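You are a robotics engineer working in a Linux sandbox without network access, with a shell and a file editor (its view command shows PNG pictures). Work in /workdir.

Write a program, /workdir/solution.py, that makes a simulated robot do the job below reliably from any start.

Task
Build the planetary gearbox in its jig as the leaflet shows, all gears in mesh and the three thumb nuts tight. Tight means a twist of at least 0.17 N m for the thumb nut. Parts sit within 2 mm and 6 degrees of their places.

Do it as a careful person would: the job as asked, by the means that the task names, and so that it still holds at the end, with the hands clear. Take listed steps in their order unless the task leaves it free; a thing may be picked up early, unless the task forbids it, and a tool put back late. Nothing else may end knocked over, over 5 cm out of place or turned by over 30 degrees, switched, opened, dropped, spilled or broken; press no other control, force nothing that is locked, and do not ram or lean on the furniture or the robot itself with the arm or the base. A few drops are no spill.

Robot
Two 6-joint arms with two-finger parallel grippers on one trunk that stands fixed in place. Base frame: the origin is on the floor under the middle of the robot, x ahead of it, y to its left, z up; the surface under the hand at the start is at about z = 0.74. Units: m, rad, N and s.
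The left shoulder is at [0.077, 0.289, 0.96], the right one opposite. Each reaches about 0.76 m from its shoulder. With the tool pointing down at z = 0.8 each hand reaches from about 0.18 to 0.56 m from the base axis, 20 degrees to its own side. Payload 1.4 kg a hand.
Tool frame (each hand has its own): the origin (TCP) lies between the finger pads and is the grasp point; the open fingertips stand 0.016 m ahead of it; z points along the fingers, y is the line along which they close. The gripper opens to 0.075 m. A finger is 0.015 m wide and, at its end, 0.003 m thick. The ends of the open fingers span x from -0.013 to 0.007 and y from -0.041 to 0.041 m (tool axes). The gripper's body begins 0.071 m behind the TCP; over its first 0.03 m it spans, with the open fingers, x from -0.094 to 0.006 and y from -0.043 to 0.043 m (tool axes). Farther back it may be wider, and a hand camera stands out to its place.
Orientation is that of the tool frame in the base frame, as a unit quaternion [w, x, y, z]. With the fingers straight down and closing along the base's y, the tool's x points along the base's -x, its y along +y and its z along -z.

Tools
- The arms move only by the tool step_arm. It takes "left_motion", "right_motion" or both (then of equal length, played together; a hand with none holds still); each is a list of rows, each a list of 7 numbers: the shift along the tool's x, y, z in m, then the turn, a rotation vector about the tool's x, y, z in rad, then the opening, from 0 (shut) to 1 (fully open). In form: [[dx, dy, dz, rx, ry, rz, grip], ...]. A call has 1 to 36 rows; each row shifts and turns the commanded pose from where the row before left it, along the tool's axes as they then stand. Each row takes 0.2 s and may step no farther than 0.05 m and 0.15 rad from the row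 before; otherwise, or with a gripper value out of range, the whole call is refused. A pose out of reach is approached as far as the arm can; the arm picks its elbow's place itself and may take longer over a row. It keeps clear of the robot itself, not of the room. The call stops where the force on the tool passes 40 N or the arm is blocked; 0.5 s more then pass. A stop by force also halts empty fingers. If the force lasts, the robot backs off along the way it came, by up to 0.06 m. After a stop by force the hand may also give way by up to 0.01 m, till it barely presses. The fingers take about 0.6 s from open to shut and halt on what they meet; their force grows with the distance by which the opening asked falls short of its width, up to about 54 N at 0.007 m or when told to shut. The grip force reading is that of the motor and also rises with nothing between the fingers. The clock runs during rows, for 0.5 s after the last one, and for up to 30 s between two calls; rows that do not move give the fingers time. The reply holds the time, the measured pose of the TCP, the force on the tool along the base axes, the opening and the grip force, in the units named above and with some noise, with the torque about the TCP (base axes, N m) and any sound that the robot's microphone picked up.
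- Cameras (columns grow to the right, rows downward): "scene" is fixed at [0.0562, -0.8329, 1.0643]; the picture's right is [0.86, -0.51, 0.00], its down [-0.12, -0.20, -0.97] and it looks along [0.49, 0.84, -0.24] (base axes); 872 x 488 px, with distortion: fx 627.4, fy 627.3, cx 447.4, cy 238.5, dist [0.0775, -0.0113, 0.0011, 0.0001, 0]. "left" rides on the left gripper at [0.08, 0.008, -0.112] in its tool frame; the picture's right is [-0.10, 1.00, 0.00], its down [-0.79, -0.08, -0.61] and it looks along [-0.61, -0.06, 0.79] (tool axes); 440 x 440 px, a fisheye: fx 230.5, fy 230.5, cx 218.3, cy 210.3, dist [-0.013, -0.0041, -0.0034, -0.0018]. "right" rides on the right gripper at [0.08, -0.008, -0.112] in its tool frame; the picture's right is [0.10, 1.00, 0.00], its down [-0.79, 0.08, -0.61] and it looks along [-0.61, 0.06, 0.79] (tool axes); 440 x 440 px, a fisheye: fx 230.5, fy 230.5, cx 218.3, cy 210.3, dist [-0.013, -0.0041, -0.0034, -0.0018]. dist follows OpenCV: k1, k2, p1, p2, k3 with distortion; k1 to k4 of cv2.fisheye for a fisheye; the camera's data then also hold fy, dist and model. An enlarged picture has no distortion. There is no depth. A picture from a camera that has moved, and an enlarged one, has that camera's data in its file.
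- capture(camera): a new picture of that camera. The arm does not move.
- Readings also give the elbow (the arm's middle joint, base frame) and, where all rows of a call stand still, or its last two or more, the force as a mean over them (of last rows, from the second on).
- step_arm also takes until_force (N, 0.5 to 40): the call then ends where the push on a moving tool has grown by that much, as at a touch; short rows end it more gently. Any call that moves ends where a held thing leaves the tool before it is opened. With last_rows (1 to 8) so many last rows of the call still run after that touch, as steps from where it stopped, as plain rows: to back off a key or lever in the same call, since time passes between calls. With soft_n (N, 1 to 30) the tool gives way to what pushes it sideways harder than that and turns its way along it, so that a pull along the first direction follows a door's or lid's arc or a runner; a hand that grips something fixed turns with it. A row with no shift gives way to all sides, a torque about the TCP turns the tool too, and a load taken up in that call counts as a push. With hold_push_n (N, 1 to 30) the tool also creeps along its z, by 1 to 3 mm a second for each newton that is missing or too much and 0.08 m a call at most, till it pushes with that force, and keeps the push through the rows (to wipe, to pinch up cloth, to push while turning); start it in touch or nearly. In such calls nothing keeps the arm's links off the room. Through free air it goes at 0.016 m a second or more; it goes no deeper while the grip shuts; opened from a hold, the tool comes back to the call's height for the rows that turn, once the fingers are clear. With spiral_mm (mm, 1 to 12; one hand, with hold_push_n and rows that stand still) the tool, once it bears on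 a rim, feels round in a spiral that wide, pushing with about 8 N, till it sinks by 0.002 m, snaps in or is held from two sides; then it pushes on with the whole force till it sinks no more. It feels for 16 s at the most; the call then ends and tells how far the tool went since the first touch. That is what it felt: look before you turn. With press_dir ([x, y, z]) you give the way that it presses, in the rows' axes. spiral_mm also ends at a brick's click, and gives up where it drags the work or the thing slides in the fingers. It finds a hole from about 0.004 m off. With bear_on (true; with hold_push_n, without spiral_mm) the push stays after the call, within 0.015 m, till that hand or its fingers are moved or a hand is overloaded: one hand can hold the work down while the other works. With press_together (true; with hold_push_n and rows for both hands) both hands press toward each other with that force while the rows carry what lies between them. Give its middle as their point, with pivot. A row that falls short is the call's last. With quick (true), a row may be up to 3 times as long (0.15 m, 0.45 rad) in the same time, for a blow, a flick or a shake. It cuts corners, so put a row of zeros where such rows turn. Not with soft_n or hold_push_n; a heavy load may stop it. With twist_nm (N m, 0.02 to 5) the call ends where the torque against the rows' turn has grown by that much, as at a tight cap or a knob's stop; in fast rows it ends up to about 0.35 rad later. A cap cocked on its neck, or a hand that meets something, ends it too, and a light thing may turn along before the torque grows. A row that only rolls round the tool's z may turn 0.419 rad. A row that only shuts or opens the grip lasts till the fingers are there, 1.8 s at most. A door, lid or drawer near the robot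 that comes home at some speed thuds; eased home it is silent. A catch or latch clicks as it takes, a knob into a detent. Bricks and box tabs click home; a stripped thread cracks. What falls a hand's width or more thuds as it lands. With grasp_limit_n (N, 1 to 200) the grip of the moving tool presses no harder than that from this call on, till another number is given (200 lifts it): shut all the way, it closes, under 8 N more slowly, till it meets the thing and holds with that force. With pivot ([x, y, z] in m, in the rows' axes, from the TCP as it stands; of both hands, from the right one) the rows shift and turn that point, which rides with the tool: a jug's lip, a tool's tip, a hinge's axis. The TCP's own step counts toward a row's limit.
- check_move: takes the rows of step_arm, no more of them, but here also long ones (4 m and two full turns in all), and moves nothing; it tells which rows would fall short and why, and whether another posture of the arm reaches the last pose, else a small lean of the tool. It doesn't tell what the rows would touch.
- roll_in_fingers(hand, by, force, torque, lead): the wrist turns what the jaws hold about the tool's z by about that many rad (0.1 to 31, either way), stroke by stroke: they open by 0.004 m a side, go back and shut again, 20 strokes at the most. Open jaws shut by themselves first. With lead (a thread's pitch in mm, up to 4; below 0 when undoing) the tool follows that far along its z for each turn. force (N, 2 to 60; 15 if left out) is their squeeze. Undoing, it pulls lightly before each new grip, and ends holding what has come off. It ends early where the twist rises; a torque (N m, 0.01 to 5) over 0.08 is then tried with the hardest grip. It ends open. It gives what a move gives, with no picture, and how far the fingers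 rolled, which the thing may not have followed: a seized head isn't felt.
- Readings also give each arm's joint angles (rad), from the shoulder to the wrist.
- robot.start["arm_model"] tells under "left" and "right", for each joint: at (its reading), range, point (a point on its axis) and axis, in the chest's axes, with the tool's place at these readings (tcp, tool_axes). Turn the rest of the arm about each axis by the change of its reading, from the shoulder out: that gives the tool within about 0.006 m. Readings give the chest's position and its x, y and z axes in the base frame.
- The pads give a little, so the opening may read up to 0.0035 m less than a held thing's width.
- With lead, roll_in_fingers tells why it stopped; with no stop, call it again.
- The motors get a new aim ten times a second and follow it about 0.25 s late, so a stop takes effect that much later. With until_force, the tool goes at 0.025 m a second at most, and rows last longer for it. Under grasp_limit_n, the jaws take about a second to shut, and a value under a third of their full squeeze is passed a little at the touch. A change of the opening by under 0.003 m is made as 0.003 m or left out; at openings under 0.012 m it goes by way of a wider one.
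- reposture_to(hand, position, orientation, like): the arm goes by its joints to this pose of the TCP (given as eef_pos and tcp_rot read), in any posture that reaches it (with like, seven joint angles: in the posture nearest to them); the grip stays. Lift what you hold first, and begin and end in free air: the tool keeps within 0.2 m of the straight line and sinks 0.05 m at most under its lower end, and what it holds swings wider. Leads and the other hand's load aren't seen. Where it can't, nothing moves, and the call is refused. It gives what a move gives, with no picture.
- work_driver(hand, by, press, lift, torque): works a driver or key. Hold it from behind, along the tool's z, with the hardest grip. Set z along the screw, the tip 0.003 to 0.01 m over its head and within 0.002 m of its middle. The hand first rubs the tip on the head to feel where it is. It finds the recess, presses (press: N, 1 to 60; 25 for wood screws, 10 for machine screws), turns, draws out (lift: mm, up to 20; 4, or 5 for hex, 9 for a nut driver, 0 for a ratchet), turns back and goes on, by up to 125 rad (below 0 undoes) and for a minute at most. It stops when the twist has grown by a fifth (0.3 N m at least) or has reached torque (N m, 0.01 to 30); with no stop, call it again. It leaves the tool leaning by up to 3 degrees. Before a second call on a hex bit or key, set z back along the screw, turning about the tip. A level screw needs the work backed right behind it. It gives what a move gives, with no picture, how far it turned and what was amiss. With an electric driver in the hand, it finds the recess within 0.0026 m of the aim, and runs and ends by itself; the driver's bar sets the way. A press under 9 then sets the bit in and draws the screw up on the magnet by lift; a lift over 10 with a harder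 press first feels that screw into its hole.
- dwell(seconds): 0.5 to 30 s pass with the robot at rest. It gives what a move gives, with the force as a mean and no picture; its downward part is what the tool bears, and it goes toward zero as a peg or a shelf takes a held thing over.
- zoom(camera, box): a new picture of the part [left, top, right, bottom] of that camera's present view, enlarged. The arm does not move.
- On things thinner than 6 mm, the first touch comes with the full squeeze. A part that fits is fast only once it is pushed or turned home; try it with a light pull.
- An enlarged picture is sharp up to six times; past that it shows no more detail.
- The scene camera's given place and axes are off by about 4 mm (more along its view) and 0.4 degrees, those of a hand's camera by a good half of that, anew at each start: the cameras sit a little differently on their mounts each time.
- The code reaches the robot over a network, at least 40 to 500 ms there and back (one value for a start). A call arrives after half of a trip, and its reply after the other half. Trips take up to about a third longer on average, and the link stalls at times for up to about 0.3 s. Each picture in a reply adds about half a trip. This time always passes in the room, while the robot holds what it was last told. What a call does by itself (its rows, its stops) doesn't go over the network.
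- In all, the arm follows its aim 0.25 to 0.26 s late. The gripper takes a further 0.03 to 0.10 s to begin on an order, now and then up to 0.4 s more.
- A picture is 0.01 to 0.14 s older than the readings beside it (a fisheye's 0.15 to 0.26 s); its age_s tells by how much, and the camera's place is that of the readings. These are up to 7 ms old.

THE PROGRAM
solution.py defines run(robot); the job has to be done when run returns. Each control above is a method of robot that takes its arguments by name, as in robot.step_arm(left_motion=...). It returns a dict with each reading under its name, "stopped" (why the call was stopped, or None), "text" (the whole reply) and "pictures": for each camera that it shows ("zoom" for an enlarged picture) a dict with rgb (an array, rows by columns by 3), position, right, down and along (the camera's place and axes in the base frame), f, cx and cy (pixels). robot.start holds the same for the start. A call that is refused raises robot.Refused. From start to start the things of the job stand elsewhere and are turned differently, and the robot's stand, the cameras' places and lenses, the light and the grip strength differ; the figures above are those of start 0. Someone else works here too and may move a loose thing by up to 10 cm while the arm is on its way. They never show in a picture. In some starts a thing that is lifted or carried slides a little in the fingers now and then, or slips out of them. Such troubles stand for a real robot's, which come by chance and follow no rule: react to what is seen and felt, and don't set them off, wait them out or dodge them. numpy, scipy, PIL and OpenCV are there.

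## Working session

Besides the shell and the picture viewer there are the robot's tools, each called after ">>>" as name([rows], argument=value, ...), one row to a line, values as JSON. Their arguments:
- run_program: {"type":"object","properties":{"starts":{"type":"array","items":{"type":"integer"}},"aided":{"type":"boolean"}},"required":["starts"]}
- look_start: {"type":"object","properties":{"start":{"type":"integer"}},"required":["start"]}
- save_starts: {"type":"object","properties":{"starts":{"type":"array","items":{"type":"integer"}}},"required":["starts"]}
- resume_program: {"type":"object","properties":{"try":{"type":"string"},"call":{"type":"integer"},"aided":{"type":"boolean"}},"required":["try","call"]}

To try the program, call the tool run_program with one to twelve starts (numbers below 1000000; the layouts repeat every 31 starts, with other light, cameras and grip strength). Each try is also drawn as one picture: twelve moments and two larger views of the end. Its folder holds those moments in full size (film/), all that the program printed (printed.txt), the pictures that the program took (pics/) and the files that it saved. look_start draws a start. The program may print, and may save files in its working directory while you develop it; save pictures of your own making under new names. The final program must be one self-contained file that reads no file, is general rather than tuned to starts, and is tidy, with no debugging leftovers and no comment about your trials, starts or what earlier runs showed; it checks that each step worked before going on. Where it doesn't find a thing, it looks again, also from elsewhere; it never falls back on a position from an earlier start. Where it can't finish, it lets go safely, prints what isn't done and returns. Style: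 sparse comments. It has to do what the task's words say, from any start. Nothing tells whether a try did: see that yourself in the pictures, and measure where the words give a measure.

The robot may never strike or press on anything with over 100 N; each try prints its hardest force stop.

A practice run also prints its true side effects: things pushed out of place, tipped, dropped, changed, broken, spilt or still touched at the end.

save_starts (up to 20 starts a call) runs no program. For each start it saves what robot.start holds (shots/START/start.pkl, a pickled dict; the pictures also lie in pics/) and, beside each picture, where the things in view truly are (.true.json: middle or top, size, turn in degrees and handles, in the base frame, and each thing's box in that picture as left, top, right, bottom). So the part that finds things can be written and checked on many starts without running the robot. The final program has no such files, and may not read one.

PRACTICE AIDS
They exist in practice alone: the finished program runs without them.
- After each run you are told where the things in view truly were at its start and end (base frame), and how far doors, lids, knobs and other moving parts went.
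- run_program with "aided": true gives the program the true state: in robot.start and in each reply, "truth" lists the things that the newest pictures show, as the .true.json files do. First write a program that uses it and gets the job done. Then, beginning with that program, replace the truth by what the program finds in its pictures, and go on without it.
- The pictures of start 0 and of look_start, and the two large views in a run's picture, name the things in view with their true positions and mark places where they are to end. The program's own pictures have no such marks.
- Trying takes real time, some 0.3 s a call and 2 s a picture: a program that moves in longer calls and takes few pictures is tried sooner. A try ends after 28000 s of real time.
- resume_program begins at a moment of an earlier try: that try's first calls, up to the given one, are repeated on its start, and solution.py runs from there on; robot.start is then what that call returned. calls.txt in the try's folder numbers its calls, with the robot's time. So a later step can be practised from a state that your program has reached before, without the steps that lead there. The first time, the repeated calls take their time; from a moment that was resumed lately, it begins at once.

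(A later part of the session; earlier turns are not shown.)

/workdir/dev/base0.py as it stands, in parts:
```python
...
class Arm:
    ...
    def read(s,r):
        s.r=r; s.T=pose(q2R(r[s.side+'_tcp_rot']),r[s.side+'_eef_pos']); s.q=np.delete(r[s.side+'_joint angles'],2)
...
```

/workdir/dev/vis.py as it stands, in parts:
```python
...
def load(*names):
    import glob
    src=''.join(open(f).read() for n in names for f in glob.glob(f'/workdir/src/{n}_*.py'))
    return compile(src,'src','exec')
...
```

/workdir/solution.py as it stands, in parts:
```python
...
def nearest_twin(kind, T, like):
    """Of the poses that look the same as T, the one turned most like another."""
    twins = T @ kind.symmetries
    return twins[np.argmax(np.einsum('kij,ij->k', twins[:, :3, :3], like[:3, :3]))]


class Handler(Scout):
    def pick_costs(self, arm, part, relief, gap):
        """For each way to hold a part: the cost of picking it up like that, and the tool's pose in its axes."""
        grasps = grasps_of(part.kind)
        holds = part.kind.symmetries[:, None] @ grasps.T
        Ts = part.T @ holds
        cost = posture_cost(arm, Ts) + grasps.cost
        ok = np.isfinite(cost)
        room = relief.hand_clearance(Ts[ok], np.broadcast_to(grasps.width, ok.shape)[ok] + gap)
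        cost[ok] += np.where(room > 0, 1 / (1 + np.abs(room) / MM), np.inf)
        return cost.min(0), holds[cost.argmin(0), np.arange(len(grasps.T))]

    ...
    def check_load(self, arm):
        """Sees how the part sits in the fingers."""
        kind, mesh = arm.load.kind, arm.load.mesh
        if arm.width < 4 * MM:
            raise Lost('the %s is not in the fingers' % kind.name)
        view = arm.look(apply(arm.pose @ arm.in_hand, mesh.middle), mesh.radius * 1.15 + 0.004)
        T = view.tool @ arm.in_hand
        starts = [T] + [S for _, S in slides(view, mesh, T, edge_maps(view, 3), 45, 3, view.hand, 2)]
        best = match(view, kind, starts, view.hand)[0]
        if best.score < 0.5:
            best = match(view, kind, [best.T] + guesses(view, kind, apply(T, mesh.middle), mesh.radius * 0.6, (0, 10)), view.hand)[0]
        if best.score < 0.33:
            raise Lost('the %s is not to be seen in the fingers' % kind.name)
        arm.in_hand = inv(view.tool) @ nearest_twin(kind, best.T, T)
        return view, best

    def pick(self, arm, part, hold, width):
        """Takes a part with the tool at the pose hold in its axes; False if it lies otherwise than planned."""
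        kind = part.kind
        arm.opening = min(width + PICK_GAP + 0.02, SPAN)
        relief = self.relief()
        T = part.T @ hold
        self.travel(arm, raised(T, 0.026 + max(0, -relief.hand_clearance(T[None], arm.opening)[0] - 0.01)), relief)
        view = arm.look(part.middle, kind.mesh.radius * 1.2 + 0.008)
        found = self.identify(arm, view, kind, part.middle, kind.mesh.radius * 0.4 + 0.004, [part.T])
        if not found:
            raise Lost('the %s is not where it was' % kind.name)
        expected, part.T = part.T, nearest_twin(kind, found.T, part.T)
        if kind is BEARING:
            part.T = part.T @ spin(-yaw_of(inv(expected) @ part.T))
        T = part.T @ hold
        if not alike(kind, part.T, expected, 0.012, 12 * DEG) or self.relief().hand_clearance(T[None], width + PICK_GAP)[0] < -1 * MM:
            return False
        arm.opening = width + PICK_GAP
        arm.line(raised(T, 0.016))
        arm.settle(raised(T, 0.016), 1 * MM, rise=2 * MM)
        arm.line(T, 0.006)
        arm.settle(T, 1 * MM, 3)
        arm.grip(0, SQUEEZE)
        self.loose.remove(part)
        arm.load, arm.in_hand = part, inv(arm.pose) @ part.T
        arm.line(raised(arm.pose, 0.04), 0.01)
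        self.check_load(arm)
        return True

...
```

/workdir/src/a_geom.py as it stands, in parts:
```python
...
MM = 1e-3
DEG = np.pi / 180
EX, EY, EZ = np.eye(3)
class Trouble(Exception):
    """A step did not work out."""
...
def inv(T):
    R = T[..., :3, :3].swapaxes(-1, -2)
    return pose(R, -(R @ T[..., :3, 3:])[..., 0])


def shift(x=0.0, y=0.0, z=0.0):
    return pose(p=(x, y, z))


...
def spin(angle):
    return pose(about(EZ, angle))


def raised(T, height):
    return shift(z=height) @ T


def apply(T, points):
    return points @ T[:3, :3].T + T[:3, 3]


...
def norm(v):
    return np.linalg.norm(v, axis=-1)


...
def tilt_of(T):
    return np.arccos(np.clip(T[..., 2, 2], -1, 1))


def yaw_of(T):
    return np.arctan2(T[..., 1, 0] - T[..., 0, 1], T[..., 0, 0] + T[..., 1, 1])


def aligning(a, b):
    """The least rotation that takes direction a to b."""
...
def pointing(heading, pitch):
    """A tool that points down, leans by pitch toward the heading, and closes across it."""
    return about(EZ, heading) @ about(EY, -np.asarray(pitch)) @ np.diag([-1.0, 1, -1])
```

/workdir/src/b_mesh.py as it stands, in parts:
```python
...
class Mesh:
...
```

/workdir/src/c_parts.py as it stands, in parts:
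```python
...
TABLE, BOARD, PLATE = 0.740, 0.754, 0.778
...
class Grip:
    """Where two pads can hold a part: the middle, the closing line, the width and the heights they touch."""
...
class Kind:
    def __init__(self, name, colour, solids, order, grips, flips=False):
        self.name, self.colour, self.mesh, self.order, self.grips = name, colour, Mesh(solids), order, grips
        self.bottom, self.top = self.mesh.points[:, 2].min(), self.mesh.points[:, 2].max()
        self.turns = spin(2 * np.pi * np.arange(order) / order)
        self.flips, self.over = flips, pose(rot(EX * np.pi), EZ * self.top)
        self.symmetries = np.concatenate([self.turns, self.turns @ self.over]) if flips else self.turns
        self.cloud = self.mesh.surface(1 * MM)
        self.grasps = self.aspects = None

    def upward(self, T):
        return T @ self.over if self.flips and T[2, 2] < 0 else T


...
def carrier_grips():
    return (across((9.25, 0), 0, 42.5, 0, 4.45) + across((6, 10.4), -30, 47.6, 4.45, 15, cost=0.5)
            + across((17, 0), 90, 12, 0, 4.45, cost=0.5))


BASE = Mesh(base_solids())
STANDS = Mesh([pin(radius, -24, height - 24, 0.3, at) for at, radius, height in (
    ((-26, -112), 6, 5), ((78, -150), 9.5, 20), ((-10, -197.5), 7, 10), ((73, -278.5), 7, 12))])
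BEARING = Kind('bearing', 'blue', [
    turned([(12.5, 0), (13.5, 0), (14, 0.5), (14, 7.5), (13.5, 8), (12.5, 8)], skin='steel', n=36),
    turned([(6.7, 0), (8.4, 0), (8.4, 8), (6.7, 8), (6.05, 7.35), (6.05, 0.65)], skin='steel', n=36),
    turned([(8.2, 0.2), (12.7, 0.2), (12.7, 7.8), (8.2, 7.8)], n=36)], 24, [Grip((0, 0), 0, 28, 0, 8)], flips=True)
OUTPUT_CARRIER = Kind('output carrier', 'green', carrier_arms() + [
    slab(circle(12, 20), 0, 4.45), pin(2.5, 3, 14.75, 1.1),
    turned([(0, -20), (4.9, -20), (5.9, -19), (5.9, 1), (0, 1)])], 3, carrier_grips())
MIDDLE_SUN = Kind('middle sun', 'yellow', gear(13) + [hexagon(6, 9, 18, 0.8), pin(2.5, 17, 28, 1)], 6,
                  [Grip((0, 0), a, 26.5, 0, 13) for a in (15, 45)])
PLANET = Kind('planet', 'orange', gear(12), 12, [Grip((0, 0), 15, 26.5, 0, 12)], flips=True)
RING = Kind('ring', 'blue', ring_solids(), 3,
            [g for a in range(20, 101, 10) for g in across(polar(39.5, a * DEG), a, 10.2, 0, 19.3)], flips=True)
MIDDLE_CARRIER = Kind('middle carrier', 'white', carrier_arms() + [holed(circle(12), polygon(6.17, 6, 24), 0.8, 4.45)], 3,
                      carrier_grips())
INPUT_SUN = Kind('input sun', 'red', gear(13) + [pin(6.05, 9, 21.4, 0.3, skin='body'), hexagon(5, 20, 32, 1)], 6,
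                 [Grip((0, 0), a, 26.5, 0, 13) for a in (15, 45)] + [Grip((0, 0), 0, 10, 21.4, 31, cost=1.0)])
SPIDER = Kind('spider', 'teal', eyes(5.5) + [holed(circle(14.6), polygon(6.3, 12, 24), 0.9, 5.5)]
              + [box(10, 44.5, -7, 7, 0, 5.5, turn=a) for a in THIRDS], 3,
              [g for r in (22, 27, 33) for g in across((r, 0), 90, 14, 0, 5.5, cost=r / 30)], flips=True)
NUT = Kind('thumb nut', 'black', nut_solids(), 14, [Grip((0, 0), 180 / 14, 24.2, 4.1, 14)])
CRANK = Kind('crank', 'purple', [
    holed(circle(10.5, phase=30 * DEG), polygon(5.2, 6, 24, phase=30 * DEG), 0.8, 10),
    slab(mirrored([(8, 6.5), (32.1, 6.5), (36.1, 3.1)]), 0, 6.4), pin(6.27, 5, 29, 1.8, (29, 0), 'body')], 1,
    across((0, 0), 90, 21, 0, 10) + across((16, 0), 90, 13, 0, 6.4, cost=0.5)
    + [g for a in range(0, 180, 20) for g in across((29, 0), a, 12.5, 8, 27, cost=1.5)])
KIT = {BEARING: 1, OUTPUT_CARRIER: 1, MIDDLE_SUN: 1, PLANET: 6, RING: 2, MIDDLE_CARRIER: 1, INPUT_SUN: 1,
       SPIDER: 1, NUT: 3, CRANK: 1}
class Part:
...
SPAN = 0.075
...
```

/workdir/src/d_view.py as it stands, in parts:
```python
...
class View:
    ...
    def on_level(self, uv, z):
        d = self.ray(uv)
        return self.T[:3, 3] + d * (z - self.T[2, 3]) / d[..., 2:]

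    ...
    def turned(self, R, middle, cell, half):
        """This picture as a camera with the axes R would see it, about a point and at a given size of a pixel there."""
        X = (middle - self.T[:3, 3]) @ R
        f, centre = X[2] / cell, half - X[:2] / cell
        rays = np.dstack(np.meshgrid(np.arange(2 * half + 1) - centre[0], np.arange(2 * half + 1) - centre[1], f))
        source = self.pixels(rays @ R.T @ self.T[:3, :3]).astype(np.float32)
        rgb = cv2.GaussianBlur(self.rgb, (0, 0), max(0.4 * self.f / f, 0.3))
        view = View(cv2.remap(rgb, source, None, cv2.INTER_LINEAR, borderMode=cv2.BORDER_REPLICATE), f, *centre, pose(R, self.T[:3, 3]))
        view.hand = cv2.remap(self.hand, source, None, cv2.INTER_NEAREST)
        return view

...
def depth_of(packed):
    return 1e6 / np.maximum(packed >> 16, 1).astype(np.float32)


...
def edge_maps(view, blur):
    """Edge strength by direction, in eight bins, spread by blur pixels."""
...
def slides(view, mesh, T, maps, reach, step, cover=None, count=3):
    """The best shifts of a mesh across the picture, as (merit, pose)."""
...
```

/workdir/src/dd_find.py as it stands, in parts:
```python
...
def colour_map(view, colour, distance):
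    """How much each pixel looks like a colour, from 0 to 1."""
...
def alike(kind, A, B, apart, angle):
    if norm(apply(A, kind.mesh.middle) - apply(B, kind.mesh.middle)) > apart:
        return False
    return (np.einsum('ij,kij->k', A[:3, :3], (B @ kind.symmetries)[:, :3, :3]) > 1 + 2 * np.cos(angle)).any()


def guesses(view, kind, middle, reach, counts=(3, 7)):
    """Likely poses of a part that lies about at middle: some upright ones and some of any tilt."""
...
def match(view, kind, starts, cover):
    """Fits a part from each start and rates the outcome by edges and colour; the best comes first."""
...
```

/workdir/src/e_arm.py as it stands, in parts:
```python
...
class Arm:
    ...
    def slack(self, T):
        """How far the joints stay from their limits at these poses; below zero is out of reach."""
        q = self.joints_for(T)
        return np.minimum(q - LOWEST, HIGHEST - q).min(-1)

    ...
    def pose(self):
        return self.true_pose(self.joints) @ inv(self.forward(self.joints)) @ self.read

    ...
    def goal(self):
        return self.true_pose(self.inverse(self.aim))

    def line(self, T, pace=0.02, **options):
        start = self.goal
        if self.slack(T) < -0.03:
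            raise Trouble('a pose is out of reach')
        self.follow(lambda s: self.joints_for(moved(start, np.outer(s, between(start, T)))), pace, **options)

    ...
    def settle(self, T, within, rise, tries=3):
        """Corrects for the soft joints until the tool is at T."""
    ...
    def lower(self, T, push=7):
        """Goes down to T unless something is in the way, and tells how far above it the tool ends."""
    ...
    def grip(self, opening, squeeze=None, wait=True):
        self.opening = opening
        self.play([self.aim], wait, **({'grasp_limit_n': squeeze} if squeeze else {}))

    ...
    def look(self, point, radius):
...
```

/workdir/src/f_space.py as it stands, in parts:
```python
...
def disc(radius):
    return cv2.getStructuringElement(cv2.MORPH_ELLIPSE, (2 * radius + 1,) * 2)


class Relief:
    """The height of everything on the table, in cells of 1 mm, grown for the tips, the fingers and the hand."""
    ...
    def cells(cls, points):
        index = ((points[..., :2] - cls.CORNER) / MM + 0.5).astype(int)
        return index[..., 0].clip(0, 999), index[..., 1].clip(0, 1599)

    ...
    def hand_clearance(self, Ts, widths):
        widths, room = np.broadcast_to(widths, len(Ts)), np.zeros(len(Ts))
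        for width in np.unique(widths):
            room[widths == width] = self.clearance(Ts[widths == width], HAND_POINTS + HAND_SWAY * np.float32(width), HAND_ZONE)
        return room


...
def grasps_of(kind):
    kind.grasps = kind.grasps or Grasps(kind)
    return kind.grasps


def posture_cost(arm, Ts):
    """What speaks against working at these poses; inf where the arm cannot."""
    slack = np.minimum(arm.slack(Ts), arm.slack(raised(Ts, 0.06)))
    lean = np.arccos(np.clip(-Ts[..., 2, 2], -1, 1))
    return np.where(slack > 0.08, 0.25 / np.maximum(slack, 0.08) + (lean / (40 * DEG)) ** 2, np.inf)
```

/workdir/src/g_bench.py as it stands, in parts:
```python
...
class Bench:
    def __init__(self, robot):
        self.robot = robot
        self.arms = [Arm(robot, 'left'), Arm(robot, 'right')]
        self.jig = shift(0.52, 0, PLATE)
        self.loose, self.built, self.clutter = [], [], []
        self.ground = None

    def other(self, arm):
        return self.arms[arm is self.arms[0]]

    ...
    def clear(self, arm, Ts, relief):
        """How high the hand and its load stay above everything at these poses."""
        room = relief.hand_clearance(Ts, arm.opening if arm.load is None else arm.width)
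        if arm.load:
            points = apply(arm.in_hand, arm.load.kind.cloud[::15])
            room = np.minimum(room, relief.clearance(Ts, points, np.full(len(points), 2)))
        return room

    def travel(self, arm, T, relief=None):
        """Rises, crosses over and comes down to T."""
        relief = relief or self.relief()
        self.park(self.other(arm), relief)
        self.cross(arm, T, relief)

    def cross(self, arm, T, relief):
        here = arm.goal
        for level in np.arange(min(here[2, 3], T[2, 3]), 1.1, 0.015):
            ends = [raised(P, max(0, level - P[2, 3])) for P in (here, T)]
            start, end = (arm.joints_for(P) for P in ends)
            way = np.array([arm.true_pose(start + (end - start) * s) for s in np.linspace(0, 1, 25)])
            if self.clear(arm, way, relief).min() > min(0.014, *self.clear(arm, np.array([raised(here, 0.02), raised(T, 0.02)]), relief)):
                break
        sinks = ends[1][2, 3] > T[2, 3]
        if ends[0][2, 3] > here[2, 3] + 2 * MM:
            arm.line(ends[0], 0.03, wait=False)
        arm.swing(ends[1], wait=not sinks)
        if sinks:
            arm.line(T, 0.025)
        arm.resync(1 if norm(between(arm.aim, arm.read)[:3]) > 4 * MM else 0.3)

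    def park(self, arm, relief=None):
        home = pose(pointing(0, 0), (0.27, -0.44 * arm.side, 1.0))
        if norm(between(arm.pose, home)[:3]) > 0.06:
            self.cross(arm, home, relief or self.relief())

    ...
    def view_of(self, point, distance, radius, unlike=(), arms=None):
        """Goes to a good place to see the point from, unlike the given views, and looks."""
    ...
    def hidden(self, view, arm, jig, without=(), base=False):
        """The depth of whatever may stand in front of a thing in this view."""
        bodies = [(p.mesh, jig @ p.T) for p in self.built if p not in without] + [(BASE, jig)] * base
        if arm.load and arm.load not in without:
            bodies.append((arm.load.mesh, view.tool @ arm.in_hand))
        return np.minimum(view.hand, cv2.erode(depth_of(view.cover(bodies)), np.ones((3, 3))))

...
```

View /workdir/dev/a.png

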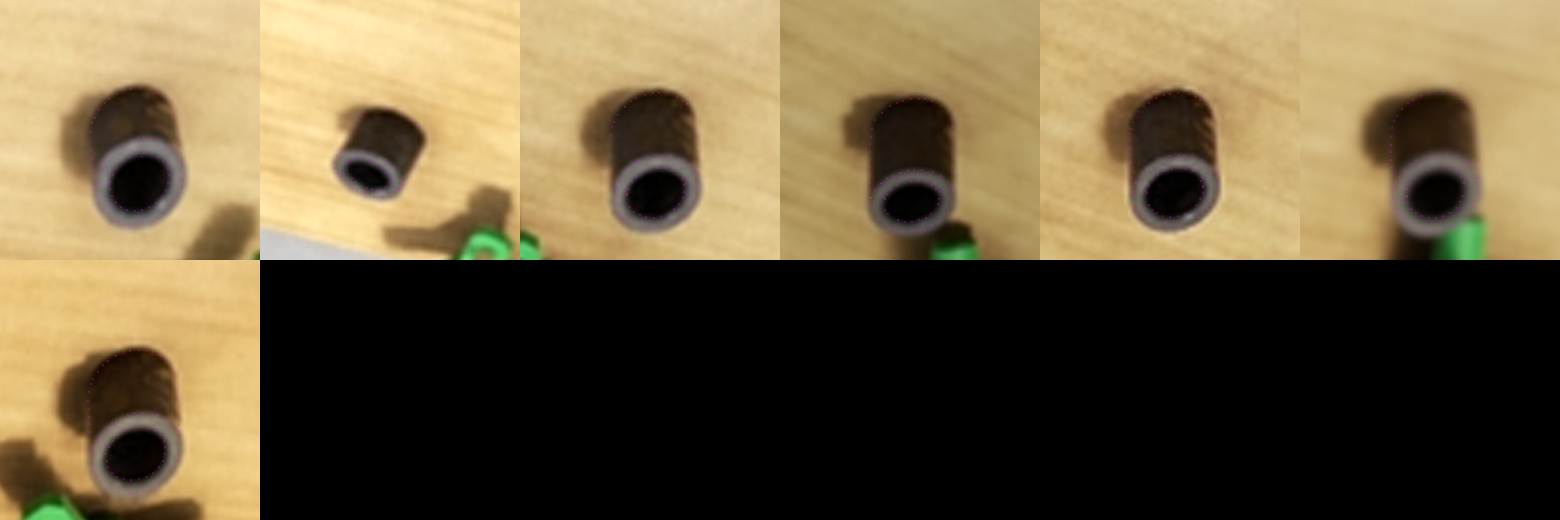

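```bash
cd /workdir && python - <<'E'
p='src/c_parts.py'; s=open(p).read()
s=s.replace("((78, -150), 9.5, 20)","((73, -150), 9.5, 21)")
s=s.replace('''    def __init__(self, name, colour, solids, order, grips, flips=False):
        self.name, self.colour, self.mesh, self.order, self.grips = name, colour, Mesh(solids), order, grips
''','''    """A sort of part. It looks the same order times in a turn, and rights itself from a tilt of steady degrees."""

    def __init__(self, name, colour, solids, order, grips, steady, flips=False):
        self.name, self.colour, self.mesh, self.order, self.grips = name, colour, Mesh(solids), order, grips
        self.steady = steady * DEG
''')
s=s.replace("[Grip((0, 0), 0, 28, 0, 8)], flips=True)","[Grip((0, 0), 0, 28, 0, 8)], 50, flips=True)")
s=s.replace("(0, 1)])], 3, carrier_grips())","(0, 1)])], 3, carrier_grips(), 5)")
s=s.replace("[Grip((0, 0), a, 26.5, 0, 13) for a in (15, 45)])\n","[Grip((0, 0), a, 26.5, 0, 13) for a in (15, 45)], 42)\n")
s=s.replace("[Grip((0, 0), 15, 26.5, 0, 12)], flips=True)","[Grip((0, 0), 15, 26.5, 0, 12)], 48, flips=True)")
s=s.replace("a, 10.2, 0, 19.3)], flips=True)","a, 10.2, 0, 19.3)], 25, flips=True)")
s=s.replace("                      carrier_grips())","                      carrier_grips(), 30)")
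s=s.replace("21.4, 31, cost=1.0)])","21.4, 31, cost=1.0)], 38)")
s=s.replace("cost=r / 30)], flips=True)","cost=r / 30)], 25, flips=True)")
s=s.replace("24.2, 4.1, 14)])","24.2, 4.1, 14)], 30)")
s=s.replace("8, 27, cost=1.5)])","8, 27, cost=1.5)], 22)")
open(p,'w').write(s)

p='src/d_view.py'; s=open(p).read()
s=s.replace("        view.hand = cv2.remap(self.hand, source, None, cv2.INTER_NEAREST)\n","        view.hand = cv2.remap(self.hand, source, None, cv2.INTER_NEAREST)\n")
open(p,'w').write(s)

p='src/g_bench.py'; s=open(p).read()
s=s.replace('''            arm.line(T, 0.025)
''','''            arm.line(T, 0.025)
        if arm.stopped:
            raise Trouble('the %s arm was stopped on its way' % arm.name)
''')
open(p,'w').write(s)
E
cat > src/h_scout.py <<'E'


# ---------------------------------------------------------------- searching the table

DOWN = np.diag([1.0, -1, -1])
SEARCH_ORDER = (RING, SPIDER, OUTPUT_CARRIER, CRANK, INPUT_SUN, MIDDLE_SUN, PLANET, BEARING, MIDDLE_CARRIER, NUT)
DRAB = (MIDDLE_CARRIER, NUT)


def rested(kind, T, view):
    """Slides a part along the line of sight toward the level that it must be lying on."""
    sight = apply(T, kind.mesh.middle) - view.T[:3, 3]
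    gaps = np.array([TABLE, BOARD]) - apply(T, kind.mesh.points)[:, 2].min()
    gap = gaps[np.argmin(np.abs(gaps))]
    if abs(gap) > 0.025 * norm(sight) or kind in (MIDDLE_CARRIER, SPIDER):
        return T
    return shift(*sight / sight[2] * gap / (1 + (0.2 / sight[2]) ** 2)) @ T


class Scout(Bench):
    def lacking(self, kind):
        return KIT[kind] - sum(p.kind is kind for p in self.loose + self.built + [a.load for a in self.arms if a.load])

    def identify(self, arm, view, kind, middle, reach, starts=(), sought=None):
        """The fit of such a part about there, other than the known ones, or None if nothing is enough like it."""
        known = [p.middle for p in self.loose if p.kind is kind and p is not sought]
        known += [apply(self.jig, p.middle) for p in self.built if p.kind is kind]
        cover = self.hidden(view, arm, self.jig, base=True)
        for found in match(view, kind, guesses(view, kind, middle, reach) + list(starts), cover):
            if all(norm(apply(found.T, kind.mesh.middle) - other) > 0.012 for other in known):
                sure = found.score > 0.4 and found.colour > 0.1 and found.merit > 0.6
                likely = found.score > 0.3 and found.colour > 0.5 and found.count > 60 and kind not in DRAB
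                if norm((found.T - self.jig)[:2, 3]) > 0.06:
                    found.T = rested(kind, found.T, view)
                low = apply(found.T, kind.mesh.points)[:, 2].min()
                return found if (sure or likely) and TABLE - 0.012 < low < PLATE + 0.07 else None

    def scan(self, middle, unlike, keen):
        """Looks at a patch of the table and takes a closer look at whatever has the colour of a missing part."""
        arm, view = self.view_of(middle, 0.33, 0.145, unlike)
        top = view.turned(DOWN, middle, MM, 165)
        distance = top.T[2, 3] - middle[2]
        jig = top.cover([(BASE, self.jig)] + [(p.mesh, self.jig @ p.T) for p in self.built])
        levels = np.maximum(top.T[2, 3] - depth_of(jig) + 0.006, middle[2])
        spots = top.on_level(np.dstack(np.meshgrid(np.arange(top.w), np.arange(top.h))), levels[..., None])
        u, v, _ = np.moveaxis(apply(inv(self.jig), spots), -1, 0)
        heap = np.maximum(colour_map(top, 'teal', distance), colour_map(top, 'yellow', distance)) > 0.3
        heap = cv2.morphologyEx((heap & (top.hand > distance) & (np.abs(v) > 0.36)).astype(np.uint8), cv2.MORPH_OPEN, disc(20))
        self.clutter.append(spots[heap > 0][::3] + (0, 0, 0.07))
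        free = (top.hand > distance) & (u > -0.222) & (u < 0.165) & (np.abs(v) < 0.52) & (cv2.dilate(heap, disc(40)) == 0)

        def apart_from(bodies, rim):
            return cv2.dilate((top.cover(bodies) > 0).astype(np.uint8), disc(rim)) == 0

        free &= apart_from([(p.mesh, p.T) for p in self.loose] + [(STANDS, self.jig)] * (not keen), 5)
        for kind in SEARCH_ORDER:
            if self.lacking(kind) < 1:
                continue
            colour, size = colour_map(top, kind.colour, distance), kind.mesh.radius
            if kind is NUT:
                colour = cv2.morphologyEx(cv2.morphologyEx(colour, cv2.MORPH_CLOSE, disc(5)), cv2.MORPH_OPEN, disc(7))
            alike_in_jig = [(p.mesh, self.jig @ p.T) for p in self.built if p.kind.colour == kind.colour]
            colour = colour * apart_from(alike_in_jig + [(BASE, self.jig)] * (kind in DRAB and not keen), 3)
            least = {NUT: 0.25 if keen else 0.7, PLANET: 0.08, BEARING: 0.08}.get(kind, 0.25)
            for _ in range(8):
                colour *= free
                amount = cv2.blur(colour, (15, 15))
                if self.lacking(kind) < 1 or amount.max() < least:
                    break
                seed = spot = spots[np.unravel_index(amount.argmax(), amount.shape)]
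                for _ in range(6):
                    weights = colour * (norm(spots - spot) < size * 1.1) + 1e-9 * (spots == seed).all(-1)
                    spot = np.tensordot(weights, spots, 2) / weights.sum()
                colour[(norm(spots - seed) < 0.011) | (norm(spots - spot) < size)] = 0
                found = self.identify(arm, arm.look(spot, size * 1.3 + 0.012), kind, spot, size * 0.6 + 0.005)
                if found:
                    self.loose.append(Part(kind, found.T))
                    free &= apart_from([(kind.mesh, found.T)], 5)
        return view

    def survey(self, kinds, near=None):
        """Searches until no part of these kinds is missing: first near a point, then all over, then from other sides."""
        def tiles(columns):
            return [apply(self.jig, np.array([u, v, BOARD + 0.006 - PLATE]))
                    for k, v in enumerate(columns) for u in (-0.11, 0.08)[::(-1) ** k]]

        first, second = tiles((-0.33, -0.11, 0.11, 0.33)), tiles((-0.42, -0.21, 0, 0.21, 0.42))
        if near is not None:
            near = np.r_[near[:2], BOARD + 0.006]
            first, second = ([near] + sorted(group, key=lambda p: norm(p - near)) for group in (first, second))
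        seen = []
        for k, middle in enumerate(first + second + first + second):
            if all(self.lacking(kind) < 1 for kind in kinds):
                return
            try:
                unlike = [view for at, view in seen if norm(at - middle) < 0.01]
                seen.append((middle, self.scan(middle, unlike, k >= len(first) or (k == 0 and near is not None))))
            except Trouble:
                continue
E
cat > src/i_handle.py <<'E'


# ---------------------------------------------------------------- picking up and setting down

PICK_GAP, RELEASE_GAP = 10 * MM, 7 * MM
SQUEEZE = 30


def nearest_twin(kind, T, like):
    """Of the poses that look the same as T, the one turned most like another."""
    twins = T @ kind.symmetries
    return twins[np.argmax(np.einsum('kij,ij->k', twins[:, :3, :3], like[:3, :3]))]


def tilt_cost(kind, Ts):
    """What speaks against letting go of a part at these poses; if it cannot stand, it had best lie on its side."""
    tilt = tilt_of(Ts)
    tilt = np.minimum(tilt, np.pi - tilt) if kind.flips else tilt
    return np.where(tilt < kind.steady, 4 * (tilt / kind.steady) ** 2, 12 + np.abs(tilt - 85 * DEG) / (10 * DEG))


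class Handler(Scout):
    mislaid = None

    def lose(self, part, where):
        for arm in self.arms:
            arm.load = None if arm.load is part else arm.load
        self.loose = [p for p in self.loose if p is not part]
        self.mislaid = part.kind, where
        raise Trouble('the %s is not where it was thought to be' % part.kind.name)

    def pick_costs(self, arm, part, relief):
        """For each way to hold a part: the cost of picking it up like that, and the tool's pose in its axes."""
        grasps = grasps_of(part.kind)
        holds = part.kind.symmetries[:, None] @ grasps.T
        Ts = part.T @ holds
        cost = posture_cost(arm, Ts) + grasps.cost
        ok = np.isfinite(cost)
        room = relief.hand_clearance(Ts[ok], np.broadcast_to(grasps.width, ok.shape)[ok] + PICK_GAP)
        cost[ok] += np.where(room > 0, 1 / (1 + np.abs(room) / MM), np.inf)
        return cost.min(0) + (arm is not self.busy), holds[cost.argmin(0), np.arange(len(grasps.T))]

    def check_load(self, arm):
        """Sees how the part sits in the fingers."""
        part, kind, mesh = arm.load, arm.load.kind, arm.load.mesh
        middle = apply(arm.pose @ arm.in_hand, mesh.middle)
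        if arm.width < 3 * MM:
            self.lose(part, middle)
        view = arm.look(middle, mesh.radius * 1.15 + 0.004)
        T = view.tool @ arm.in_hand
        starts = [T] + [S for _, S in slides(view, mesh, T, edge_maps(view, 3), 45, 3, view.hand, 2)]
        best = match(view, kind, starts, view.hand)[0]
        if best.score < 0.44:
            view = arm.look(middle, mesh.radius * 1.4 + 0.01)
            best = match(view, kind, [best.T] + guesses(view, kind, middle, mesh.radius * 0.7, (0, 10)), view.hand)[0]
        if best.score > 0.3:
            arm.in_hand = inv(view.tool) @ nearest_twin(kind, best.T, T)
        return best.score > 0.3

    def pick(self, arm, part, hold, width):
        """Takes a part with the tool at the pose hold in its axes; False if it lies otherwise than planned."""
        kind, relief, T = part.kind, self.relief(), part.T @ hold
        arm.opening = min(width + PICK_GAP + 0.02, SPAN)
        self.travel(arm, raised(T, 0.026 + max(0, -relief.hand_clearance(T[None], arm.opening)[0] - 0.01)), relief)
        view = arm.look(part.middle, kind.mesh.radius * 1.2 + 0.008)
        found = self.identify(arm, view, kind, part.middle, kind.mesh.radius * 0.4 + 0.004, [part.T], part)
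        if not found:
            self.lose(part, part.middle)
        expected, part.T = part.T, nearest_twin(kind, found.T, part.T)
        if kind is BEARING:
            part.T = part.T @ spin(-yaw_of(inv(expected) @ part.T))
        T = part.T @ hold
        if (not alike(kind, part.T, expected, 0.012, 12 * DEG) or arm.slack(T) < 0.02
                or self.relief().hand_clearance(T[None], width + PICK_GAP)[0] < -1.5 * MM):
            return False
        arm.opening = width + PICK_GAP
        arm.line(raised(T, 0.017))
        arm.settle(raised(T, 0.017), 1.8 * MM, 6 * MM)
        if arm.lower(T) < 3.5 * MM:
            arm.settle(T, 2 * MM, 1.5 * MM, 1)
            arm.grip(0, SQUEEZE)
            if arm.width > 3 * MM:
                self.loose.remove(part)
                arm.load, arm.in_hand = part, inv(arm.pose) @ part.T
                arm.line(raised(arm.goal, 0.024), 0.012, wait=False)
                return True
            arm.grip(width + PICK_GAP)
        arm.line(raised(T, 0.03))
        return False

    def release(self, arm):
        arm.load.T = arm.pose @ arm.in_hand
        arm.load = None
        arm.grip(arm.width + RELEASE_GAP + 2 * MM, wait=False)
        arm.line(raised(arm.goal, 0.032), 0.01)

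    def free_spots(self, radius, relief):
        """Level places with nothing on them, the handiest first."""
        flat = cv2.dilate(relief.heights, np.ones((int(radius / MM) * 2 + 1,) * 2)) - cv2.erode(self.ground, np.ones((int(radius / MM) * 2 - 19,) * 2))
        grid = np.array(list(itertools.product(np.arange(-0.19, 0.13, 0.01), np.arange(-0.33, 0.331, 0.01), [0])))
        spots = apply(self.jig, grid[grid[:, 0] > radius - 0.222])
        spots = spots[flat[Relief.cells(spots)] < 1 * MM]
        spots[:, 2] = self.ground[Relief.cells(spots)]
        chosen = []
        for spot in sorted(spots, key=lambda p: norm((p - (0.43, 0, BOARD)) * (1, 0.3, 5))):
            if len(chosen) < 14 and all(norm(spot - other) > 0.04 for other in chosen):
                chosen.append(spot)
        return np.array(chosen).reshape(-1, 3)

    def set_down(self, arm, useful=lambda part: True):
        """Puts the load on a free spot, as upright as the hand can get it, and so that it is useful if that can be."""
        part, kind, relief = arm.load, arm.load.kind, self.relief()
        self.cross(arm, raised(arm.goal, max(0.0, 0.012 - self.clear(arm, arm.goal[None], relief)[0])), relief)
        self.check_load(arm)
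        spots = self.free_spots(kind.mesh.radius + 0.018, relief)
        spots = spots if len(spots) else self.free_spots(kind.mesh.radius * 0.8 + 0.004, relief)
        headings, pitches = np.meshgrid(np.arange(-180, 180, 20) * DEG, np.arange(-55, 66, 4) * DEG)
        R = pointing(headings.ravel(), pitches.ravel()) @ arm.in_hand[:3, :3]
        centred = -R @ kind.mesh.middle
        centred[:, 2] = 0.5 * MM - (kind.mesh.points @ R[:, 2].T).min(0)
        poses = pose(R, spots[:, None] + centred)
        Ts = poses @ inv(arm.in_hand)
        cost = 0.4 * posture_cost(arm, Ts) + tilt_cost(kind, poses) + 3 * norm(spots - arm.pose[:3, 3])[:, None] + 0.1 * np.arange(len(spots))[:, None]
        best = np.flatnonzero(np.isfinite(cost))
        best = best[np.argsort(cost.ravel()[best])][:2500]
        poses, Ts = poses.reshape(-1, 4, 4)[best], Ts.reshape(-1, 4, 4)[best]
        ok = relief.hand_clearance(Ts, arm.width + RELEASE_GAP + 2 * MM) > -1 * MM
        if not ok.any():
            raise Trouble('there is no room to set the %s down' % kind.name)
        options, tried = list(zip(poses[ok], Ts[ok])), []
        for P, T in options:
            rest = self.resting(kind, P)
            if len(tried) < 8 and not any(alike(kind, rest, other, 0.05, 25 * DEG) for other in tried):
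                tried.append(rest)
                if useful(Part(kind, rest)):
                    break
        else:
            P, T = options[0]
        self.travel(arm, raised(T, 0.012), relief)
        self.check_load(arm)
        T = raised(T, apply(P, kind.mesh.points)[:, 2].min() - apply(T @ arm.in_hand, kind.mesh.points)[:, 2].min())
        arm.lower(raised(T, -4 * MM), 3)
        self.release(arm)
        rest = Part(kind, self.resting(kind, P))
        found = self.identify(arm, arm.look(rest.middle, kind.mesh.radius * 1.4 + 0.012), kind, rest.middle, kind.mesh.radius * 0.8, [rest.T])
        if not found:
            self.lose(part, rest.middle)
        self.loose.append(Part(kind, found.T))

    @staticmethod
    def resting(kind, T):
        """Where a part comes to lie that is let go of at T."""
        T = kind.upward(T)
        if tilt_of(T) > kind.steady:
            return T
        R, middle = aligning(T[:3, 2], EZ) @ T[:3, :3], apply(T, kind.mesh.middle)
        return pose(R, np.r_[(middle - R @ kind.mesh.middle)[:2], apply(T, kind.mesh.points)[:, 2].min() - kind.bottom])

    def rearrange(self, parts, useful):
        """Picks one of the parts up in any way and sets it down better; False if none can be picked up."""
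        relief, options = self.relief(), []
        for part, arm in itertools.product(parts, self.arms):
            grasps = grasps_of(part.kind)
            cost, holds = self.pick_costs(arm, part, relief)
            pitches = pose(pointing(0, np.arange(-36, 49, 4) * DEG))[:, None] @ inv(grasps.T)
            cost = cost + tilt_cost(part.kind, pitches).min(0)
            k = np.argmin(cost)
            options.append((cost[k], arm, part, holds[k], grasps.width[k]))
        cost, arm, *how = min(options, key=lambda o: o[0])
        if np.isfinite(cost) and self.pick(arm, *how):
            self.set_down(arm, useful)
        return np.isfinite(cost)
E
python - <<'E'
p='/workdir/src/g_bench.py'; s=open(p).read()
s=s.replace("        self.ground = None\n","        self.ground = self.busy = None\n")
s=s.replace("        self.park(self.other(arm), relief)\n        self.cross(arm, T, relief)","        self.park(self.other(arm), relief)\n        self.busy = arm\n        self.cross(arm, T, relief)")
open(p,'w').write(s)
p='/workdir/src/f_space.py'; s=open(p).read()
s=s.replace("widths, room = np.broadcast_to(widths, len(Ts)), np.zeros(len(Ts))","widths, room = np.broadcast_to(widths, len(Ts)), np.zeros(len(Ts))")
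open(p,'w').write(s)
E
```

```text
(no output)
```

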